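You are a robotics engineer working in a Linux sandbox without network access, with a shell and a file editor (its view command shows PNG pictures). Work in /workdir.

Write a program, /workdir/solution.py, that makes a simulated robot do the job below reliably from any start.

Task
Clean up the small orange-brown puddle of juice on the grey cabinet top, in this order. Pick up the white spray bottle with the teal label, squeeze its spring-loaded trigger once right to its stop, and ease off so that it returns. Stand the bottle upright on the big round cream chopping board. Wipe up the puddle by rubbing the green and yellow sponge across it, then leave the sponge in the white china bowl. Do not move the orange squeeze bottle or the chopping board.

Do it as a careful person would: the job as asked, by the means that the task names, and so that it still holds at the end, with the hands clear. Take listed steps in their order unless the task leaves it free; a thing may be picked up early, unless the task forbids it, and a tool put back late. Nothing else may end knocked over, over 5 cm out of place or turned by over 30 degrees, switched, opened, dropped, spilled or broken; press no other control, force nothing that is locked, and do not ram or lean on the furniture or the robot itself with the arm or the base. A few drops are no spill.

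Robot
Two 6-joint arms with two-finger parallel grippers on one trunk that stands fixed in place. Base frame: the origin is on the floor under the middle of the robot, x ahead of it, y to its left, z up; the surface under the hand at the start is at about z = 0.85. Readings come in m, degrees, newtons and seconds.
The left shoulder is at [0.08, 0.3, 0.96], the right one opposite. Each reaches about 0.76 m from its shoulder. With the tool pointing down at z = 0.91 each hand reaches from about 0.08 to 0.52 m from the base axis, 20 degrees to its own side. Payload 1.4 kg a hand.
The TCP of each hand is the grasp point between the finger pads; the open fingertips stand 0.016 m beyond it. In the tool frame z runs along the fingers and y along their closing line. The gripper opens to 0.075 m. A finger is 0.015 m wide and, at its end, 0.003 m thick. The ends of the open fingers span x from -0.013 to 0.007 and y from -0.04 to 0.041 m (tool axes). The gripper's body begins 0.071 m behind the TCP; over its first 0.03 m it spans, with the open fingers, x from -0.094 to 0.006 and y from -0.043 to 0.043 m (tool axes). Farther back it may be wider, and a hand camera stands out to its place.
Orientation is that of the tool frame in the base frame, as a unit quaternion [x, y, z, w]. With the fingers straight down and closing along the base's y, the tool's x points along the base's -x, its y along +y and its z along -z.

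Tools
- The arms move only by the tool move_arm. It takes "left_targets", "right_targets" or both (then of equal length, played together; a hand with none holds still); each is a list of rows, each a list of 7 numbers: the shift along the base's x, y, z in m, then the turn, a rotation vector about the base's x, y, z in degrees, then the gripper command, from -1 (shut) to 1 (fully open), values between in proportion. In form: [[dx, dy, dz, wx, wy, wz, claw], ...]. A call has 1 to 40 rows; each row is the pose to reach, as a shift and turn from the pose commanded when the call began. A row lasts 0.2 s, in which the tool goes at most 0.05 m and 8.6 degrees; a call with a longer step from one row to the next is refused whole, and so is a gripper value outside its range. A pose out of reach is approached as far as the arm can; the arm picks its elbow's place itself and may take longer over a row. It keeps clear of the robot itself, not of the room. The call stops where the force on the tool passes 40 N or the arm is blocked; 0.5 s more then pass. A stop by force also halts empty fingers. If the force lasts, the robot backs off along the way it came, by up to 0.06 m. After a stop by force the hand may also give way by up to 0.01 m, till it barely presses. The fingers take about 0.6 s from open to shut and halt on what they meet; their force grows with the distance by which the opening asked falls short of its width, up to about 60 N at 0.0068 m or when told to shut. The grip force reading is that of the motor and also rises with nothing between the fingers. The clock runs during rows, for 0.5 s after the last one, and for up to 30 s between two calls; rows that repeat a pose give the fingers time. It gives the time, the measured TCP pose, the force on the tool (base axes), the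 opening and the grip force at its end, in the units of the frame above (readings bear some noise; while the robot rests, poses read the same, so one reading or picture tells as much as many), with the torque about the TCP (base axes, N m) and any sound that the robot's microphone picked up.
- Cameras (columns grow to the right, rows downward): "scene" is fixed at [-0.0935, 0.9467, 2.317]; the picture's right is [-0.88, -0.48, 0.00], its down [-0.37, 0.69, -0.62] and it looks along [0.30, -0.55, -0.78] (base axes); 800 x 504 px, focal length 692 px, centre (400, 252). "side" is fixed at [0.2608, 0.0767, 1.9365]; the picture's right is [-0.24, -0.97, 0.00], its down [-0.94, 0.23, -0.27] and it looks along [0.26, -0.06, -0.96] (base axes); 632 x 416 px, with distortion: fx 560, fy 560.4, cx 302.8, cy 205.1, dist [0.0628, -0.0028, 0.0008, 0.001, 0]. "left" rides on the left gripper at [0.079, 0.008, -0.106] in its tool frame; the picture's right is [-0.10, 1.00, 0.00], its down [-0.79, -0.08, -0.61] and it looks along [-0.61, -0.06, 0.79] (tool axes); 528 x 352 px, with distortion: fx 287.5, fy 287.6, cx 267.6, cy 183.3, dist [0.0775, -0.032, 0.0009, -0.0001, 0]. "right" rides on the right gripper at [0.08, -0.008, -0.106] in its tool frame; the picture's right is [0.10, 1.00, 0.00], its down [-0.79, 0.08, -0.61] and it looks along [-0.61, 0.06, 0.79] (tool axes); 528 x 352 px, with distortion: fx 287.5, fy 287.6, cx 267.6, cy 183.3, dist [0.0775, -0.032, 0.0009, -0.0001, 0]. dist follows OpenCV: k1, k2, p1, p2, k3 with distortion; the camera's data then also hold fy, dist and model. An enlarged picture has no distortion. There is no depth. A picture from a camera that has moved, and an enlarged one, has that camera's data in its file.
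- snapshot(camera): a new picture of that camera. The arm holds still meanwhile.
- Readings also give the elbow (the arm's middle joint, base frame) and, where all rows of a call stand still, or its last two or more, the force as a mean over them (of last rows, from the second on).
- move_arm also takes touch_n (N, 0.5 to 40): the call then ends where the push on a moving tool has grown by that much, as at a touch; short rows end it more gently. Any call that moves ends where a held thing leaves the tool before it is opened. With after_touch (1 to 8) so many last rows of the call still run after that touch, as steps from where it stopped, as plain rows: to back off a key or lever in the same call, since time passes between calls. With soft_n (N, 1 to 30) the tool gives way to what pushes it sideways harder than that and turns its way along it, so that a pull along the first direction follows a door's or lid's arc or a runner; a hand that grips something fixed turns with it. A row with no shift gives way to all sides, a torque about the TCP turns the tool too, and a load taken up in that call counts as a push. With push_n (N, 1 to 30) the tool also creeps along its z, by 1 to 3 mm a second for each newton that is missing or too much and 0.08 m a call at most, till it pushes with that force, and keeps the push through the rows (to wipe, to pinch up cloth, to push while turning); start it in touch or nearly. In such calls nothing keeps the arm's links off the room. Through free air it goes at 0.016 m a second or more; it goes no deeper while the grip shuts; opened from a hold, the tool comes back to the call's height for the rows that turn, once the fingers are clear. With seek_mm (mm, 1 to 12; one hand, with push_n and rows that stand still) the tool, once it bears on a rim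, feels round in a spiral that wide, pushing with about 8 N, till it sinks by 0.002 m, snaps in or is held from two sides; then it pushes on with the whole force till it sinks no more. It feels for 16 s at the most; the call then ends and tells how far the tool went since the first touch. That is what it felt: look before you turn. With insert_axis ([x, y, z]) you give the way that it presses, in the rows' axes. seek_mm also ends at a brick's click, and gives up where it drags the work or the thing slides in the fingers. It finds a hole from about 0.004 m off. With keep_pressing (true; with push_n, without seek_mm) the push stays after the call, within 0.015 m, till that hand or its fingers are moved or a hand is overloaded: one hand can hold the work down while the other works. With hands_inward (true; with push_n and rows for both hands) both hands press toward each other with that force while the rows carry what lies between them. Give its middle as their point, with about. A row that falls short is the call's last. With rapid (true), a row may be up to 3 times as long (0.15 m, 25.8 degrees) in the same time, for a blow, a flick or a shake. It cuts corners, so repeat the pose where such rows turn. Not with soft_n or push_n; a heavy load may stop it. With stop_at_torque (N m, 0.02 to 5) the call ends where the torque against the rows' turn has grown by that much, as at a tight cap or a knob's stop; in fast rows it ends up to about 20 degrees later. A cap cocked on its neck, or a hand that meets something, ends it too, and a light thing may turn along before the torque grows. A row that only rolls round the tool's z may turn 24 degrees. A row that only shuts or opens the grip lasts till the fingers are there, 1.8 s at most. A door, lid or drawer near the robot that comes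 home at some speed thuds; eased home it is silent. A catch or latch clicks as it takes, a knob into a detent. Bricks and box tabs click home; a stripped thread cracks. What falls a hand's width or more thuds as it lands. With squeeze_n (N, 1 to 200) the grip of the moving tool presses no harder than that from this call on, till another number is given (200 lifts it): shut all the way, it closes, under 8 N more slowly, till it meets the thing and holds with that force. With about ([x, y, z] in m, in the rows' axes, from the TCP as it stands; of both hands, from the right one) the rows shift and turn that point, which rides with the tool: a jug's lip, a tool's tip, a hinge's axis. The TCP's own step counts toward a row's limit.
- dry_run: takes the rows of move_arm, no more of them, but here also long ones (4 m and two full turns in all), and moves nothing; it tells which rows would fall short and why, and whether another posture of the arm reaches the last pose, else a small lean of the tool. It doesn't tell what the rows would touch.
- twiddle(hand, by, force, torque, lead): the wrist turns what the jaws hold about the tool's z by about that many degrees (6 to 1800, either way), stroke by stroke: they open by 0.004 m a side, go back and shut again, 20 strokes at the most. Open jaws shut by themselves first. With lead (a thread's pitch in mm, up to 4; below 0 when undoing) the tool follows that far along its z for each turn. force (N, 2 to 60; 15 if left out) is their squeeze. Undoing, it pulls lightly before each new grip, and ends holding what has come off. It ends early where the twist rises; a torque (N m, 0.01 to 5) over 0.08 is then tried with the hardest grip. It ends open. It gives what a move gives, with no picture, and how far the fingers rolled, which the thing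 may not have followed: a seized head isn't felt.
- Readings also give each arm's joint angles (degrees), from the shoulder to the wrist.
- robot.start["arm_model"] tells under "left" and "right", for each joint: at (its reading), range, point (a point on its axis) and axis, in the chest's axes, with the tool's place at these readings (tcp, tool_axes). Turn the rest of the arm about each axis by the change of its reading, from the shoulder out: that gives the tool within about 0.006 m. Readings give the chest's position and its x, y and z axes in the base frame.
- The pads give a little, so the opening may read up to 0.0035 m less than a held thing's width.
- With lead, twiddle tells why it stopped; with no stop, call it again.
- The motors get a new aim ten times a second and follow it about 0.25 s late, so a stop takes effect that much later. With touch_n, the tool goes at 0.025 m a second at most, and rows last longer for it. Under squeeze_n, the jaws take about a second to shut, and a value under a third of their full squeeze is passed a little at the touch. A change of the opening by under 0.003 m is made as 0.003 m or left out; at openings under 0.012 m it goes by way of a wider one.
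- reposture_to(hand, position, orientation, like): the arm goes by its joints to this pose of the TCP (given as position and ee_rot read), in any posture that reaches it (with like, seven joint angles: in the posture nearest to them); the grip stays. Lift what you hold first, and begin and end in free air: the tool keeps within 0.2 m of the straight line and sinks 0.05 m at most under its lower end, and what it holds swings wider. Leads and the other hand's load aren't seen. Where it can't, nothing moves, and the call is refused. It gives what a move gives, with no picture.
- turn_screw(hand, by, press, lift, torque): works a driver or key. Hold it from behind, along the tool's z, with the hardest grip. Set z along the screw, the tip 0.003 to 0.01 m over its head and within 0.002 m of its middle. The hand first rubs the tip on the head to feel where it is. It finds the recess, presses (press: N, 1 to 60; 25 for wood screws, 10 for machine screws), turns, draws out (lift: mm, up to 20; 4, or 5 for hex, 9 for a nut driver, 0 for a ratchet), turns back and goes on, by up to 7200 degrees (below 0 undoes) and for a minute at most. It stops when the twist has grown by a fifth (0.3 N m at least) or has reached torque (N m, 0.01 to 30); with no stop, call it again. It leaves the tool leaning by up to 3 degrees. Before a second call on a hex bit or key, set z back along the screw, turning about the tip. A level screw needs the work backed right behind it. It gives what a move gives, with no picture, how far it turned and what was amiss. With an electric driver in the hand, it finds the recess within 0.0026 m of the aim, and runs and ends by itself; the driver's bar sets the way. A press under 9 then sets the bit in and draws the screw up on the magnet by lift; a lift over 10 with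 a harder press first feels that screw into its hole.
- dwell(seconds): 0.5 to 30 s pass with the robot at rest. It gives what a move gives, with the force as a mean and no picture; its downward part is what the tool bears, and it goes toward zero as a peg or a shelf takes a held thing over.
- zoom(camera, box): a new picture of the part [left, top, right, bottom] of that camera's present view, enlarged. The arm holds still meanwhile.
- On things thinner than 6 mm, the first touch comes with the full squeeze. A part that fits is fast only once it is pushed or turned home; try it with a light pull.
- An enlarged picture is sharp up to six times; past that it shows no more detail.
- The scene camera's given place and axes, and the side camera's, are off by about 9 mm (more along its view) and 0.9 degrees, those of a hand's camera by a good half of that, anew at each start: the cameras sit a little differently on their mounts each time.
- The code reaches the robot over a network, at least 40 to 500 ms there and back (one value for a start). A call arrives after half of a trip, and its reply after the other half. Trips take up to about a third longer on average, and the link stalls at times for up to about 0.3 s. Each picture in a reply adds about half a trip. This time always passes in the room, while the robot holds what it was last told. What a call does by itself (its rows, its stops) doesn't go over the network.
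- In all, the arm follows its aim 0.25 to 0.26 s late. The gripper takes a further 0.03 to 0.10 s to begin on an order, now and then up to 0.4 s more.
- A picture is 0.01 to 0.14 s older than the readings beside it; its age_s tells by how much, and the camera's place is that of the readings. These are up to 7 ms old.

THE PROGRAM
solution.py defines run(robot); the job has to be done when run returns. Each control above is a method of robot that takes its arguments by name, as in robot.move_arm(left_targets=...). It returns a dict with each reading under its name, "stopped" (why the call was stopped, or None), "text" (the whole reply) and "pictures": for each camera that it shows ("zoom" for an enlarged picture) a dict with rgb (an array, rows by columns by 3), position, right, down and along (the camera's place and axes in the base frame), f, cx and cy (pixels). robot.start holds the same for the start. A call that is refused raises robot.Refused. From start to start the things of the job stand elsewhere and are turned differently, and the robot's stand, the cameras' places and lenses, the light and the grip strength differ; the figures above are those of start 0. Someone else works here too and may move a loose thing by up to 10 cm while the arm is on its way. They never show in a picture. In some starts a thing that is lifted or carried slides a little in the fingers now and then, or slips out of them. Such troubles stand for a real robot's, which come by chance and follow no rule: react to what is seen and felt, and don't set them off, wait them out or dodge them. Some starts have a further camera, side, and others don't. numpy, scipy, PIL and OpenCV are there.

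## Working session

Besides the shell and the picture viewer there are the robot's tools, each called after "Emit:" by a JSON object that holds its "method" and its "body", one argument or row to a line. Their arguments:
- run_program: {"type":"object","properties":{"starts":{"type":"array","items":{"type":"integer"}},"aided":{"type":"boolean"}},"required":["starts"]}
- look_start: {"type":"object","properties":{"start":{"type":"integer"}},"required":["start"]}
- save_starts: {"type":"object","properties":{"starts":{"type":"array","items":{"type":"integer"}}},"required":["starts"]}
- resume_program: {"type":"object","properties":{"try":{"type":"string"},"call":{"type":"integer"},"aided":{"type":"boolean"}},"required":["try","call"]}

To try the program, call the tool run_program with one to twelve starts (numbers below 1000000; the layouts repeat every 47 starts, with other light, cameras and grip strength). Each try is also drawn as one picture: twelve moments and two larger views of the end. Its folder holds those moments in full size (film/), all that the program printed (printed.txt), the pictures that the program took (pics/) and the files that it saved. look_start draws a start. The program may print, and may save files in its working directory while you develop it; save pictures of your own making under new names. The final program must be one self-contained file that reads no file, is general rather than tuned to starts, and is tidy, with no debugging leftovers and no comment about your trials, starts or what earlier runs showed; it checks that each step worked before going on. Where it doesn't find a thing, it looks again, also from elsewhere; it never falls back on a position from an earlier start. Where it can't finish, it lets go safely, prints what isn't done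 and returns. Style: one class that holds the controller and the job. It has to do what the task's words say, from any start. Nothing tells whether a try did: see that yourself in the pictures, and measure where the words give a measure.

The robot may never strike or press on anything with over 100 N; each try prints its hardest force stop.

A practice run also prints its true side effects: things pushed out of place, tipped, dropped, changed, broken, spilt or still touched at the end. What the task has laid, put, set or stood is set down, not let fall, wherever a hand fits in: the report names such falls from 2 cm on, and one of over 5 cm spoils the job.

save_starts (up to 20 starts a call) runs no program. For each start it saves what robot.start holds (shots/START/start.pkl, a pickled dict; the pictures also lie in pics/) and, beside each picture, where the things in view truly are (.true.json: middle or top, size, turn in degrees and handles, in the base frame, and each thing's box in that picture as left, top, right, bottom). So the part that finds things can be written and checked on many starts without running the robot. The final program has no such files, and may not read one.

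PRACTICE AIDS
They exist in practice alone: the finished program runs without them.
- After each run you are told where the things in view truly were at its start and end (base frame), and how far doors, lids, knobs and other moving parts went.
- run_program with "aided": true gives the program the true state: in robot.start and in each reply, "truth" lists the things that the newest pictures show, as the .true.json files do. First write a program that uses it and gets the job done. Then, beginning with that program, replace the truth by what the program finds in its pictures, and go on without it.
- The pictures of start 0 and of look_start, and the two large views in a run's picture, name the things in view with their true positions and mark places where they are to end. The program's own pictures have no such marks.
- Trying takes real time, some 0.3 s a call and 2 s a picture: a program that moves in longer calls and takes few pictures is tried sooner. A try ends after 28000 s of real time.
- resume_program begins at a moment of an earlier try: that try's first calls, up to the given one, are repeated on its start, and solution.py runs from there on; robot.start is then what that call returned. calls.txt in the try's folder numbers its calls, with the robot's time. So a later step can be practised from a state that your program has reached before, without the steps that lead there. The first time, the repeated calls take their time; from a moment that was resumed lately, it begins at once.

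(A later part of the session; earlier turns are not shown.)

View /workdir/v/b.png

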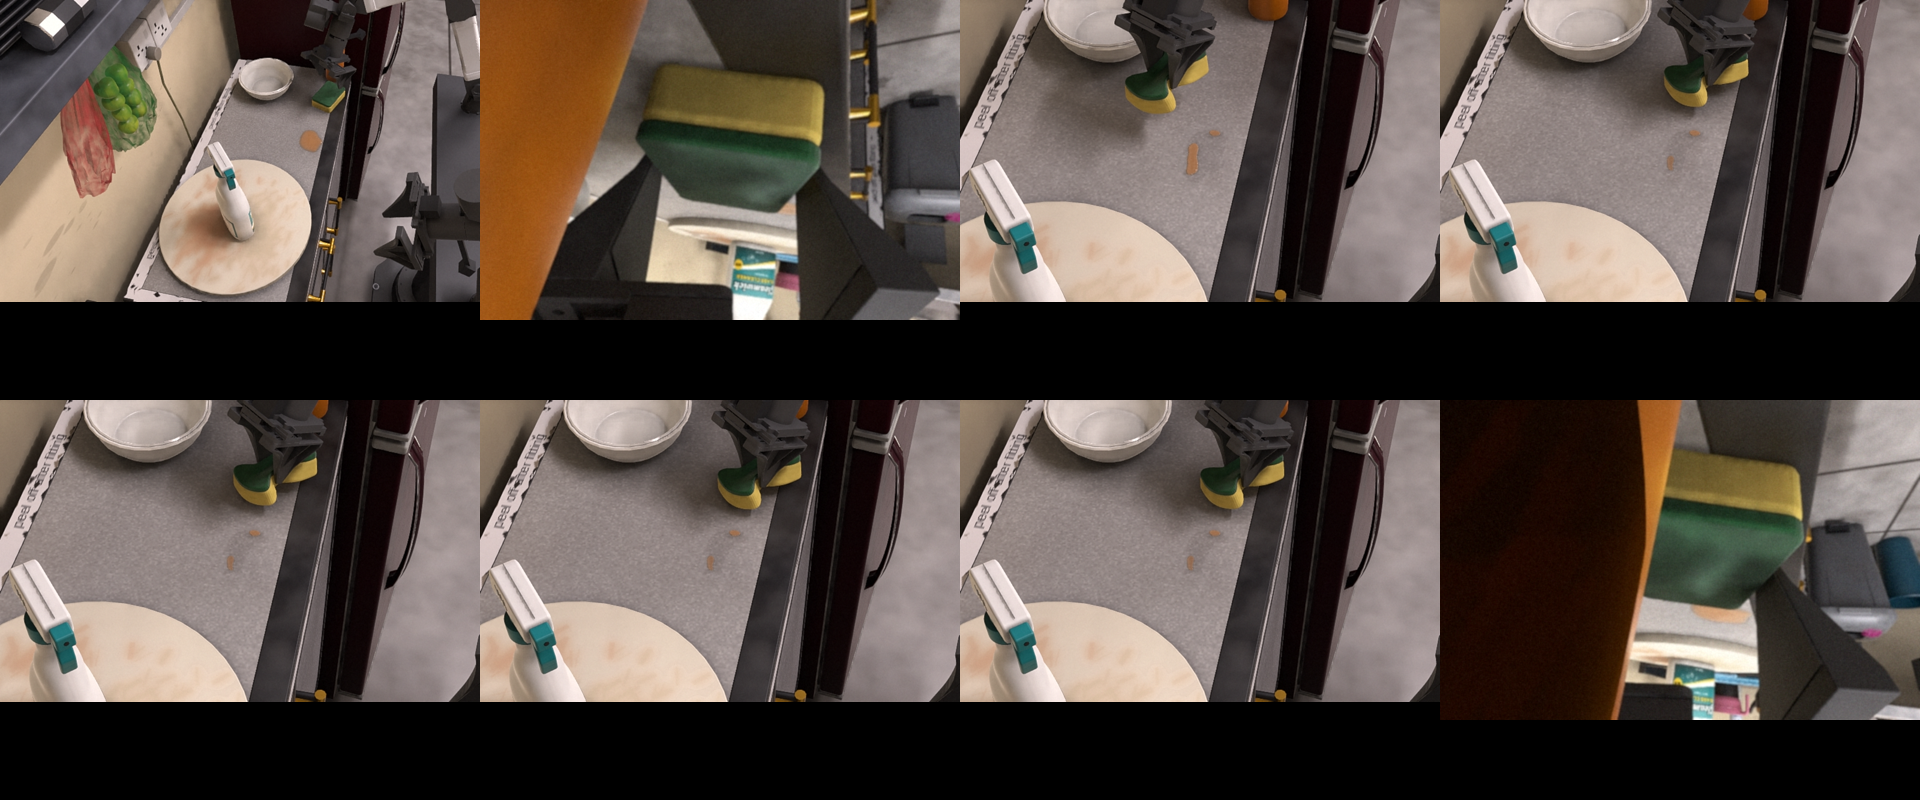

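```bash
cd /workdir && grep -n "def " src/d_job.py && sed -n '/def take_sponge/,$p' src/d_job.py
```

```text
30:    def __init__(self, robot):
55:    def tool(self, hand, reading=None):
59:    def joints(self, hand):
62:    def aimed(self, hand):
65:    def width(self, hand):
68:    def holds(self, hand):
77:    def send(self, hand, poses, **options):
94:    def follow(self, hand, path, load=None, during=(0, 1)):
122:    def command_anew(self, hand, pose):
133:    def stay(self, hand, load=None):
136:    def grip(self, hand, opening, **options):
141:    def trim(self, hand):
145:    def settle(self, hand, tolerance):
155:    def resync(self, hand):
163:    def line(self, hand, goal, step=0.012):
166:    def body(self, hand, joints):
172:    def standing(self, ignore=()):
178:    def clearance(self, hand, joints, ignore=()):
201:    def crowding(self, hand, joints, ignore=()):
206:    def route(self, hand, goal):
211:        def rate(corners, count):
234:    def travel(self, hand, goal):
254:    def step_clear(self, hand):
267:    def park(self, hand):
272:    def fixed_view(self, camera, picture):
278:    def zoom(self, camera, low, high):
287:    def overview(self, camera):
290:    def hand_view(self, hand):
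298:    def screened(self, view, *names):
303:    def calibrate(self, hand):
312:    def note(self, name, pose):
318:    def level_at(self, place):
323:    def spot(self, view, name):
339:    def look(self, *names):
352:    def trued(self, view, landmarks):
361:    def lookouts(self, *sought):
372:    def views_of(self, middle):
378:    def find(self, *names):
397:    def locate_puddle(self):
409:    def realign(self, error):
417:    def survey(self, views):
431:    def prepare(self):
443:    def sight_of(self, hand, name, expected, reach):
450:    def looking_at(self, hand, name, pose, tool):
457:    def variety(self, count):
461:    def close_in(self, hand, name, expected, grasp, away, stages):
488:    def reach_for(self, hand, name, grasp, away, standoff, stages):
505:    def take_hold(self, hand, name, in_tool, squeeze):
511:    def release(self, hand, name):
522:    def lower(self, hand):
534:    def locate_bottle(self):
547:    def head_grasps(self, hand, bottle):
566:    def pick_bottle(self, hands):
589:    def bottle_spots(self, hand, xs, ys, headings, height):
601:    def carry_bottle(self, hand, pose):
614:    def collar_depth(self, hand, seen):
618:    def check_hold(self, hand):
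626:    def stations(self, hand):
641:    def support(self, places, margin=0.04):
648:    def footing(self, places):
655:    def squeeze_trigger(self, hand):
677:    def pinch(self, hand):
693:    def trigger_is_back(self, hand, expected):
699:    def set_down(self, hand, poses, joints, cost):
716:    def stand_on_board(self, hand):
734:    def bottle_is_on_board(self):
739:    def do_bottle(self):
764:    def sponge_grasps(self, hand):
785:    def pick_sponge(self, hand):
801:    def lay_handier(self, hand):
817:    def strokes(self, hand, middle, force):
837:    def wipe(self, hand, points, force):
849:    def move_aside(self, hand):
861:    def juice_left(self):
877:    def check_bowl(self):
885:    def put_in_bowl(self, hand):
910:    def sponge_is_in_bowl(self):
916:    def do_sponge(self):
941:    def let_go(self):
949:    def work(self):
962:def run(robot):
```

```bash
cd /workdir && sed -n 1,270p src/d_job.py
```

```text
# ---------------------------------------------------------------- controller and job

SURE, CERTAIN = 0.45, 0.6                   # scores from which a thing counts as seen, and as clearly seen
CLOSE_UP = {BOTTLE: 0.4, SPONGE: 0.7}       # and as seen by the hand that reaches for it
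PARKED = {"left": np.array([-5.0, -50, 135, 33, 0, 0]), "right": np.array([18.0, -50, 135, 33, 0, 0])}
TRUNK = block((-1, -1, 0), (0.115, 1, 1.0))
STILL_ROWS = 2                              # length of a call in which the tool stays where it is
BACK = np.array([0.0, 0.0, -1.0])           # the way a tool withdraws, in its own frame
CAMERA = np.array([0.085, 0.0, -0.118])     # middle of a hand's camera, in the tool frame
SIGHT = {BOTTLE: (24, 32),                  # how far above the tool's z that camera should see a thing:
         SPONGE: (20, 25)}                  # at first, and after a miss
HEAD = shift(0.002, 0, 0.254)               # where the spray bottle is held
TRIGGER = shift(0.013, 0, 0.212)            # middle between its trigger and the back of its collar
PINCH_WIDTH = (0.038, 0.054)                # across the collar and the trigger at its stop
CARRY_HEIGHT = 0.055                        # of the bottle's foot above the top
BOTTLE_WEIGHT = 6.4
DRAG = 0.005                                # how far the rubbing sponge trails, for each newton on it
HOLD_WIDTH = {BOTTLE: (0.019, 0.029), SPONGE: (0.022, 0.064)}

SQUEEZE = "squeeze the trigger"
EASE_OFF = "see the trigger return"
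STAND = "stand the bottle on the board"
WIPE = "wipe up the puddle"
LEAVE = "leave the sponge in the bowl"


class Cleaner:
    """Drives both arms, keeps track of the things and does the job step by step."""

    def __init__(self, robot):
        self.robot, self.now = robot, robot.start
        self.random = np.random.default_rng(0)
        self.command = {hand: self.tool(hand) for hand in HANDS}        # pose the robot was told
        self.aim = {hand: self.joints(hand) for hand in HANDS}          # posture that is meant by it
        self.bias = {hand: np.zeros(6) for hand in HANDS}               # added to it against a lasting error
        self.lead = {hand: np.zeros(6) for hand in HANDS}               # added to it against friction
        self.load = dict.fromkeys(HANDS, 0.0)                           # downward force on each hand
        self.opening = dict.fromkeys(HANDS, OPEN)
        self.mount = {hand: shift() for hand in HANDS}                  # error of each hand camera
        self.offset = {camera: np.zeros(3) for camera in ("scene", "side")
                       if camera in robot.start["pictures"]}            # error of each fixed camera
        self.grey = {}                                                  # colour in which each sees the top
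        self.things, self.puddle = {}, np.zeros((0, 3))                 # poses by name, and wet points
        self.held = {}                                                  # hand: (name, pose in the tool)
        self.hang = 0.0                                                 # of the held bottle's collar below the TCP
        self.trigger = TRIGGER                                          # where the next pinch is aimed
        self.misses = 0                                                 # reaches that have failed in a row
        self.right_edge = place_of(self.tool("right"))[Y] - 0.07        # bounds of what is known to be free
        self.far_edge = 0.7
        self.berth = 0.0                                                # extra room for walls, once one is felt
        self.to_do = [SQUEEZE, EASE_OFF, STAND, WIPE, LEAVE]

    # ------------------------------------------------------------ readings

    def tool(self, hand, reading=None):
        reading = reading or self.now
        return pose_from(reading[hand + "_position"], Rotation.from_quat(reading[hand + "_ee_rot"]))

    def joints(self, hand):
        return joints_for(hand, self.tool(hand))

    def aimed(self, hand):
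        return tool_pose(hand, self.aim[hand])

    def width(self, hand):
        return self.now[hand + "_grip_width"]

    def holds(self, hand):
        """Whether the hand still has its load; a lost one is forgotten."""
        if hand in self.held and self.width(hand) < 0.012:
            print(f"The {self.held.pop(hand)[0]} slipped out of the {hand} hand.")
            self.load[hand], self.bias[hand] = 0.0, np.zeros(6)
        return hand in self.held

    # ------------------------------------------------------------ moving

    def send(self, hand, poses, **options):
        """Command tool poses, one for each row; false if the call was cut short or the load was lost."""
        start, had_load, resting = self.command[hand], hand in self.held, self.tool(OTHER[hand])
        rows = np.column_stack([place_of(poses) - place_of(start),
                                (rotation_of(poses) * rotation_of(start).inv()).as_rotvec(degrees=True),
                                np.full(len(poses), 2 * self.opening[hand] / OPEN - 1)])
        self.now = self.robot.move_arm(**{hand + "_targets": rows.tolist()}, **options)
        stopped, short = self.now["stopped"], re.search(r"out of reach.*?row (\d+)", self.now["text"])
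        self.command[hand] = poses[int(short[1]) - 1 if short else -1]
        if re.search("leant on|something outside", self.now["text"]):
            self.berth = 0.02
        if stopped:
            self.command = {hand: self.tool(hand), OTHER[hand]: resting}
        if stopped or (short and len(poses) > STILL_ROWS):
            self.aim[hand] = within_limits(self.joints(hand), 1)
        return self.holds(hand) == had_load and not stopped and not short

    def follow(self, hand, path, load=None, during=(0, 1)):
        """Play postures with sag and friction fed forward; false if the move was cut short.

        The force that the hand bears changes to `load` during the given share of the way.
        """
        path = within_limits(np.array(path), 1)
        share = np.arange(1, len(path) + 1) / len(path)
        loads = np.interp(share, during, (self.load[hand], self.load[hand] if load is None else load))
        leads = []
        for step in np.diff(np.vstack([self.joints(hand), path]), axis=0):
            self.lead[hand] = np.clip(self.lead[hand] + 2.5 * step, -FRICTION, FRICTION)
            leads.append(self.lead[hand])
        told = within_limits(path + sag(hand, path, loads) + self.bias[hand] + leads, 4)
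        poses = [self.command[hand]]
        for pose in tool_pose(hand, told):
            poses.extend(between(poses[-1], pose, 0.048, 8.3))
        self.load[hand], self.aim[hand] = loads[-1], path[-1]
        if all(self.send(hand, np.array(poses[first:first + 40])) for first in range(1, len(poses), 40)):
            return True
        if not self.now["stopped"] or self.load[hand] <= 0:
            return False
        # After a stop the load pulls the tool down; it goes back up to the nearest place on its way.
        gaps = norm((place_of(tool_pose(hand, path)) - place_of(self.tool(hand)))[:, :2], axis=1)
        arrived = gaps[-1] < 0.02
        row = -1 if arrived else gaps.argmin()
        self.aim[hand], self.command[hand] = path[row], tool_pose(hand, path[row])
        return self.command_anew(hand, tool_pose(hand, told[row])) and arrived

    def command_anew(self, hand, pose):
        """Give a loaded hand a nearby pose outright, whatever a stop has left of its command; false if that failed."""
        try:
            self.now = self.robot.reposture_to(hand=hand, position=place_of(pose).tolist(),
                                               orientation=rotation_of(pose).as_quat().tolist(),
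                                               like=self.now[hand + "_joint angles"])
        except self.robot.Refused:
            return False
        self.command[hand] = self.tool(hand) if self.now["stopped"] else pose
        return self.holds(hand) and not self.now["stopped"]

    def stay(self, hand, load=None):
        return self.follow(hand, [self.aim[hand]] * STILL_ROWS, load)

    def grip(self, hand, opening, **options):
        """Move only the fingers."""
        self.opening[hand] = opening
        self.send(hand, np.array([self.command[hand]] * STILL_ROWS), **options)

    def trim(self, hand):
        """Let the next commands make up for a part of the present error."""
        self.bias[hand] = np.clip(self.bias[hand] + 0.5 * (self.aim[hand] - self.joints(hand)), -2.5, 2.5)

    def settle(self, hand, tolerance):
        """Trim the command until the tool is read where it is meant to be."""
        for _ in range(3):
            if apart(self.tool(hand), self.aimed(hand))[0] < tolerance:
                break
            self.trim(hand)
            if not self.stay(hand):
                return False
        return True

    def resync(self, hand):
        """Take the command of a free hand anew from its readings, if a stop has put the two apart."""
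        if hand not in self.held and np.any(np.greater(apart(self.tool(hand), self.aimed(hand)), (0.008, 2.0))):
            self.command[hand] = tool_pose(hand, self.joints(hand) + self.lead[hand])
            self.bias[hand] = np.zeros(6)
            return self.stay(hand)
        return True

    def line(self, hand, goal, step=0.012):
        return self.follow(hand, joints_for(hand, between(self.aimed(hand), goal, step, 300 * step)))

    def body(self, hand, joints):
        """Spheres that cover an arm and its load."""
        if hand in self.held:
            return arm_spheres(hand, joints, self.width(hand), spheres_of(*self.held[hand]))
        return arm_spheres(hand, joints)

    def standing(self, ignore=()):
        """Spheres that cover the things which no hand holds."""
        ignore = [*ignore, *(name for name, _ in self.held.values())]
        return np.vstack([np.zeros((0, 4))] + [spheres_of(name, pose) for name, pose in self.things.items()
                                               if name not in ignore])

    def clearance(self, hand, joints, ignore=()):
        """Gap between the arm, in each posture, and all that it should not touch."""
        gaps = np.zeros(np.shape(joints)[:-1])
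        right, far = self.right_edge - 0.01 + self.berth, self.far_edge + 0.03 - self.berth
        walls = [block((0.22, -2, 0), (2, right, 1.4)), block((0.5, 0.47, 0), (2, 2, 1.4)),
                 block((far, -2, 0), (2, 2, 2)), block((0.45, -2, 1.42), (2, 2, 2))]
        if BOARD in self.things and BOARD not in ignore:
            walls.append((self.things[BOARD], (BOARD_RADIUS, BOARD_RADIUS, BOARD_HEIGHT), BOARD_RADIUS))
        others = self.standing(ignore)
        if OTHER[hand] not in ignore:
            others = np.vstack([others, np.column_stack(self.body(OTHER[hand], self.aim[OTHER[hand]]))])
        for first in range(0, gaps.size, 200):
            centres, radii = self.body(hand, np.reshape(joints, (-1, 6))[first:first + 200])
            gap = np.min([solid_distance(wall, centres) for wall in walls], axis=0)
            gap[:, FROM_WRIST] = np.minimum(gap, solid_distance(TRUNK, centres))[:, FROM_WRIST]
            gap = (np.minimum(gap, centres[..., Z] - TOP + 0.04 * ("top" in ignore)) - radii).min(axis=-1)
            near = others[np.all((others[:, :3] > centres.min(axis=(0, 1)) - 0.14)
                                 & (others[:, :3] < centres.max(axis=(0, 1)) + 0.14), axis=1)]
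            if len(near):
                gap = np.minimum(gap, sphere_gap((centres, radii), (near[:, :3], near[:, 3])))
            gaps.flat[first:first + 200] = gap
        return gaps

    def crowding(self, hand, joints, ignore=()):
        """Cost of coming close to things; the last axis of postures is one move."""
        gap = self.clearance(hand, joints, ignore).min(axis=-1)
        return np.where(gap < 0.002, np.inf, 8 * ramp(gap, 0.04, 0.0) ** 3)

    def route(self, hand, goal):
        """Corners of a short way in joint space that keeps well clear, or None."""
        start = self.aim[hand]
        needed = min(0.008, self.clearance(hand, np.array([start, goal])).min() - 0.003)

        def rate(corners, count):
            share = np.linspace(0, 1, count, endpoint=False)[:, None]
            joints = (corners[:, :-1, None] + share * np.diff(corners, axis=1)[:, :, None]).reshape(len(corners), -1, 6)
            steps = np.repeat(norm(np.diff(corners, axis=1), axis=-1) / count, count, axis=1)
            gap = self.clearance(hand, joints)
            cost = steps * (1 + 30 * ramp(gap, 0.045, 0.0) ** 2 + 1e4 * np.maximum(needed - gap, 0))
            if hand in self.held:
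                cost += steps * 10 * (1 - self.support(place_of(tool_pose(hand, joints))))
            return cost.sum(axis=1), gap.min(axis=1), steps.sum(axis=1)

        best = np.linspace(start, goal, 4)
        for rounds, spread in enumerate((12, 30, 8, 40, 15, 6, 50, 20, 8, None)):
            cost, gap, length = np.ravel(rate(best[None], 25))
            if gap >= needed and (cost <= 1.3 * length or rounds >= 3):
                return best
            if spread is None:
                return None
            detours = np.repeat(best[None], 80, axis=0)
            detours[1:, 1:3] += spread * self.random.normal(size=(79, 1, 6))
            detours[1:, 1:3] += spread * self.random.normal(size=(79, 2, 6)) / 2
            detours[:, 1:3] = np.clip(detours[:, 1:3], LOWEST + 3, HIGHEST - 3)
            best = detours[rate(detours, 12)[0].argmin()]

    def travel(self, hand, goal):
        """Go to a posture through free air."""
        if np.abs(goal - self.aim[hand]).max() < 0.1:
            return True
        corners = self.route(hand, goal)
        if corners is None:
            self.step_clear(hand)
            corners = self.route(hand, goal)
        if corners is None:
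            return False
        dense = np.vstack([np.linspace(a, b, 40) for a, b in zip(corners, corners[1:])])
        poses = tool_pose(hand, dense)
        distance, angle = apart(poses[1:], poses[:-1])
        pace = 0.35 + 0.65 * ramp(self.clearance(hand, dense[1:]), 0.02, 0.07)
        rows = np.max([distance / 0.035, angle / 7, np.abs(np.diff(dense, axis=0)).max(axis=1) / 8], axis=0) / pace
        clock = np.r_[0, np.cumsum(rows)]
        times = np.linspace(0, clock[-1], int(clock[-1]) + 2)[1:]
        path = np.column_stack([np.interp(times, clock, joint) for joint in dense.T])
        return self.follow(hand, path) and self.resync(hand)

    def step_clear(self, hand):
        """Make the short straight move that frees the hand best."""
        here = self.aimed(hand)
        way, distance, rise, lean = combinations(range(0, 360, 30), (0, 0.03, 0.06), (0, 0.03, 0.06), (0, -15))
        share = np.linspace(0.2, 1, 5)[:, None]
        lever = turn(Z, self.aim[hand][0])
        moves = (shift(*place_of(here)) @ turn(Z, way) @ shift(share * distance, 0, share * rise) @ turn(Z, -way)
                 @ lever @ turn(Y, share * lean) @ inv(lever) @ shift(*-place_of(here)) @ here)
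        joints = joints_for(hand, moves)
        gain = np.minimum(self.clearance(hand, joints, ("top", BOARD)), 0.05).mean(axis=0) + 0.1 * rise
        gain -= 0.01 * distance + 1e-5 * np.abs(lean) + (slack(joints).min(axis=0) < 0)
        return self.line(hand, moves[-1, gain.argmax()])

    def park(self, hand):
        return self.travel(hand, PARKED[hand])

    # ------------------------------------------------------------ looking
```

```bash
cd /workdir && sed -n 270,535p src/d_job.py
```

```text
    # ------------------------------------------------------------ looking

    def fixed_view(self, camera, picture):
        view = make_view(picture, shift(*self.offset[camera]))
        view["grey"] = self.grey.get(camera, view["grey"])
        self.grey[camera] = top_colour(view)
        return dict(view, grey=self.grey[camera], arms=HANDS)

    def zoom(self, camera, low, high):
        """Enlarged view of a box in the room from a fixed camera."""
        whole = make_view(self.robot.start["pictures"][camera], shift(*self.offset[camera]))
        pixels = project(whole, np.array(list(product(*zip(low, high)))))
        size = np.array(whole["rgb"].shape[1::-1])
        corner = np.clip(pixels.min(axis=0), 0, size - 60)
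        box = np.r_[corner, np.clip(pixels.max(axis=0), corner + 60, size)].astype(int)
        return self.fixed_view(camera, self.robot.zoom(camera=camera, box=box.tolist())["pictures"]["zoom"])

    def overview(self, camera):
        return self.zoom(camera, (0.40, -0.44, TOP), (0.80, 0.36, TOP + 0.2))

    def hand_view(self, hand):
        tool = self.tool(hand)
        view = make_view(self.robot.snapshot(camera=hand)["pictures"][hand], tool @ self.mount[hand] @ inv(tool))
        view["covers"] = [carry(tool, finger(side, self.width(hand), 0.08, 0.001)) for side in (-1, 1)]
        view["grey"] = view["grey"] * colour_cast(view, hidden_map(view, 0.0) > 0)
        view["covers"].append(carry(tool, slab([(0.007, -0.069), (-0.06, -0.069), (0.007, -0.085)], 0.058)))
        return view

    def screened(self, view, *names):
        """The view, told of the arms and of the other things that may hide the named ones."""
        arms = [np.column_stack(self.body(hand, self.joints(hand))) for hand in view["arms"]]
        return dict(view, screens=np.vstack([self.standing(names)] + arms) + (0, 0, 0, 0.005))

    def calibrate(self, hand):
        """Find from the open fingers how the hand's camera sits on its mount."""
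        views = (make_view(self.robot.snapshot(camera=hand)["pictures"][hand], inv(self.tool(hand))),
                 make_view(self.robot.start["pictures"][hand], inv(self.tool(hand, self.robot.start))))
        score, error = max(map(finger_shift, views), key=lambda match: match[0])
        if score < 0.3:
            raise RuntimeError(f"the {hand} camera does not show its fingers")
        self.mount[hand] = shift(*-error)

    def note(self, name, pose):
        self.things[name] = pose
        radius = {BOARD: 0.11, BOWL: BOWL_RADIUS, SAUCE: 0.027, SPONGE: 0.031, BOTTLE: 0.029}[name]
        self.right_edge = min(self.right_edge, pose[Y, 3] - radius)
        self.far_edge = max(self.far_edge, pose[X, 3] + radius)

    def level_at(self, place):
        """Height of the surface under a point."""
        on_board = norm((place - place_of(self.things[BOARD]))[..., :2], axis=-1) < BOARD_RADIUS
        return TOP + BOARD_HEIGHT * on_board

    def spot(self, view, name):
        """Best (score, pose) of a thing in a view: where it was, or else anywhere."""
        view, shape, found = self.screened(view, name), SHAPES[name], [(0.0, None)]
        rises = name != BOARD and BOARD in self.things
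        if name in self.things:
            near = carry(self.things[name], shape["anchor"])
            found.append(search(view, shape, self.level_at(near) if rises else TOP, near))
        if found[-1][0] < SURE + 0.1:
            found.append(search(view, shape, TOP))
            if rises and found[-1][0] > SURE and self.level_at(place_of(found[-1][1])) > TOP:
                found[-1] = search(view, shape, TOP + BOARD_HEIGHT, place_of(found[-1][1]))
        score, pose = max(found, key=lambda match: match[0])
        if name == SPONGE and score > 0:        # a part of it looks like the whole, turned another way
            score *= ramp(hidden_share(view, place_of(pose), 0.06), 0.4, 0.12)
        return score, pose

    def look(self, *names):
        """Update the named things from the fixed cameras; gives those that were not seen."""
        best = dict.fromkeys(names, SURE)
        for camera in self.offset:
            doubtful = [name for name in names if best[name] < CERTAIN]
            view = self.overview(camera) if doubtful else None
            for name in doubtful:
                score, pose = self.spot(view, name)
                if score > best[name]:
                    best[name] = score
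                    self.note(name, pose)
        return [name for name in names if best[name] == SURE]

    def trued(self, view, landmarks):
        """The view, turned about its camera so that it shows the named things where they are known to be."""
        rays = [(0.1 * axis, 0.1 * axis) for axis in view["axes"]]
        for name in landmarks:
            score, seen = self.spot(view, name)
            if score > CERTAIN and apart(self.things[name], seen)[0] < 0.09:
                rays.append(carry(np.array([self.things[name], seen]), SHAPES[name]["anchor"]) - view["place"])
        return dict(view, axes=Rotation.align_vectors(*np.swapaxes(rays, 0, 1))[0].apply(view["axes"]))

    def lookouts(self, *sought):
        """Views of the top from the cameras of the free hands, from one place after another."""
        landmarks = [name for name in self.things if name not in sought]
        for hand, heading in product(("right", "left"), (25, 0, 50)):
            side = 1 if hand == "left" else -1
            goal = joints_for(hand, shift(0.36, side * 0.2, 1.1) @ pointing(-side * heading, 80))
            if hand not in self.held and self.travel(hand, goal):
                view = self.hand_view(hand)
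                self.park(hand)
                yield self.trued(dict(view, grey=top_colour(view), arms=[OTHER[hand]]), landmarks)

    def views_of(self, middle):
        """Views of a place, taken as they are asked for: enlarged ones from the fixed cameras, then the hands'."""
        for camera in self.offset:
            yield self.zoom(camera, middle - 0.12, middle + 0.12)
        yield from self.lookouts(SPONGE)

    def find(self, *names):
        """Update the named things, looking again and from elsewhere if need be."""
        missing = self.look(*names)
        if missing:
            for hand in HANDS:
                if hand not in self.held:
                    self.park(hand)
            missing = self.look(*missing)
        for view in self.lookouts(*missing) if missing else ():
            for name in list(missing):
                score, pose = self.spot(view, name)
                if score > CERTAIN:
                    self.note(name, pose)
                    missing.remove(name)
            if not missing:
                break
        if missing:
            raise RuntimeError("not found: " + ", ".join(missing))

    def locate_puddle(self):
        """Choose the likeliest patch of juice: one that lies among the things and on which the views agree."""
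        for views in ([self.overview(camera) for camera in self.offset], self.lookouts()):
            patches = [patch for view in views for patch in juice_patches(self.screened(view), self.things[BOARD])]
            middles = np.reshape([points.mean(axis=0) for _, points in patches], (-1, 3))
            scores = self.support(middles, 0.2) * [score for score, _ in patches]
            votes = (scores + (norm(middles - middles[:, None], axis=-1) < 0.03) @ scores) / 2
            if np.any(votes > 0.35):
                self.puddle = patches[votes.argmax()][1]
                return
        raise RuntimeError("the puddle was not found")

    def realign(self, error):
        """Shift all that the fixed cameras tell by the error that a hand has found."""
        error = error * (1, 1, 0)
        self.offset = {camera: offset + error for camera, offset in self.offset.items()}
        self.things = {name: shift(*error) @ pose for name, pose in self.things.items()}
        self.far_edge, self.right_edge = self.far_edge + error[X], self.right_edge + error[Y]
        self.puddle = self.puddle + error

    def survey(self, views):
        """Take in the layout from one view of each fixed camera, and make the cameras agree."""
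        gaps = []
        for name in SHAPES:
            found = [match for match in (self.spot(view, name) for view in views) if match[0] > SURE]
            if len(found) == 2 and apart(found[0][1], found[1][1])[0] < 0.08:
                gaps.append((place_of(found[1][1]) - place_of(found[0][1])) * (1, 1, 0))
                self.things[name] = shift(*0.6 * gaps[-1]) @ found[0][1]
            elif found:
                self.things[name] = max(found, key=lambda match: match[0])[1]
        if gaps:
            self.offset["scene"] += 0.6 * np.median(gaps, axis=0)
            self.offset["side"] -= 0.4 * np.median(gaps, axis=0)

    def prepare(self):
        self.survey([self.fixed_view(camera, self.robot.start["pictures"][camera]) for camera in self.offset])
        for hand in HANDS:
            self.step_clear(hand)
            if not self.park(hand) and not self.park(hand):
                raise RuntimeError(f"the {hand} arm cannot be drawn back")
            self.calibrate(hand)
        self.things = {}
        self.survey([self.overview(camera) for camera in self.offset])

    # ------------------------------------------------------------ guided reaching

    def sight_of(self, hand, name, expected, reach):
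        """Pose of a thing as the hand's camera sees it, or None."""
        view, shape = self.hand_view(hand), SHAPES[name]
        score, pose = track(view, shape, expected, reach)
        clear = score > CLOSE_UP[name] and in_picture(view, project(view, carry(pose, shape["anchor"])), 10)
        return pose if clear else None

    def looking_at(self, hand, name, pose, tool):
        """Posture for a tool pose, dipped about the hand's camera until that has a thing well within its picture."""
        camera = tool @ shift(*CAMERA)
        below, _, ahead = carry(inv(camera) @ pose, SHAPES[name]["anchor"])
        dip = max(0.0, SIGHT[name][self.misses % 2] + np.degrees(np.arctan2(below, ahead)))
        return within_limits(joints_for(hand, camera @ turn(Y, dip) @ shift(*-CAMERA)), 0)

    def variety(self, count):
        """Random costs that grow with each failed reach, so that the next one comes from elsewhere."""
        return 0.4 * min(self.misses, 4) * self.random.random(count)

    def close_in(self, hand, name, expected, grasp, away, stages):
        """Steer the tool to the pose `grasp` on a thing, stopping at (distance, tolerance) to look.

        Gives the thing's pose, as the mean of the looks at the last stop, or None if it is not where it was expected.
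        """
        anchor = SHAPES[name]["anchor"]
        seen = self.sight_of(hand, name, expected, 0.05 + 0.015 * min(self.misses, 3))
        if seen is None:
            return None
        for distance, tolerance in stages:
            offset = grasp @ shift(*distance * away)
            for count in range(1, 5):
                goal = seen @ offset
                if slack(joints_for(hand, goal)) < 2:
                    goal[:3, :3] = (expected @ offset)[:3, :3]
                if slack(joints_for(hand, goal)) < -3 or not self.line(hand, goal, 0.008):
                    return None
                self.settle(hand, 0.8 * tolerance)
                expected = shift(*carry(seen, anchor) - carry(expected, anchor)) @ expected
                seen = self.sight_of(hand, name, expected, 0.015)
                if seen is None or norm(carry(seen, anchor) - carry(expected, anchor)) > 0.025:
                    return None
                seen = shift(*(1 - 1 / count) * (carry(expected, anchor) - carry(seen, anchor))) @ seen
                if apart(self.tool(hand), seen @ offset)[0] < tolerance:
                    break
        return seen if apart(self.tool(hand), seen @ grasp)[0] < 0.007 else None

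    def reach_for(self, hand, name, grasp, away, standoff, stages):
        """Bring the open fingers round a standing thing; gives its pose as the hand sees it, or None."""
        planned = self.things[name]
        ready = self.looking_at(hand, name, planned, planned @ grasp @ shift(*standoff * away))
        if not self.travel(hand, ready):
            return None
        hidden = self.look(name)
        if apart(planned, self.things[name])[0] > 0.02:
            return None
        seen = self.close_in(hand, name, planned, grasp, away, stages)
        self.misses = self.misses + 1 if seen is None else 0
        if seen is None:
            self.line(hand, tool_pose(hand, ready))
        elif not hidden:
            self.realign(carry(seen, SHAPES[name]["anchor"]) - carry(planned, SHAPES[name]["anchor"]))
        return seen

    def take_hold(self, hand, name, in_tool, squeeze):
        self.grip(hand, 0.0, squeeze_n=squeeze)
        if HOLD_WIDTH[name][0] < self.width(hand) < HOLD_WIDTH[name][1]:
            self.held[hand] = name, in_tool
        return hand in self.held

    def release(self, hand, name):
        """Open gently and withdraw: backwards from the bottle, upwards from the sponge."""
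        if hand in self.held:
            pose = self.tool(hand) @ self.held.pop(hand)[1]
            self.things[name] = levelled(SHAPES[name], pose, self.level_at(place_of(pose)))
            self.grip(hand, min(OPEN, self.width(hand) + 0.014))
        self.grip(hand, OPEN)
        self.load[hand] = 0.0
        self.line(hand, self.aimed(hand) @ shift(*0.1 * BACK) if name == BOTTLE else shift(z=0.065) @ self.aimed(hand))
        self.bias[hand] = np.zeros(6)

    def lower(self, hand):
        """Set the load down on the surface under it, let that take the weight and leave it."""
        name, in_tool = self.held[hand]
        pose = self.aimed(hand) @ in_tool
        drop = pose[Z, 3] - levelled(SHAPES[name], pose, self.level_at(place_of(pose)))[Z, 3]
        drops = np.minimum(np.linspace(0, 2, 17)[1:], 1) * drop
        self.bias[hand] = np.zeros(6)
        self.follow(hand, joints_for(hand, shift(z=-drops) @ self.aimed(hand)), 0.0, (0.5, 1))
        self.release(hand, name)

    # ------------------------------------------------------------ the spray bottle

    def locate_bottle(self):
        """Find all things, then the bottle's heading from a close look."""
```

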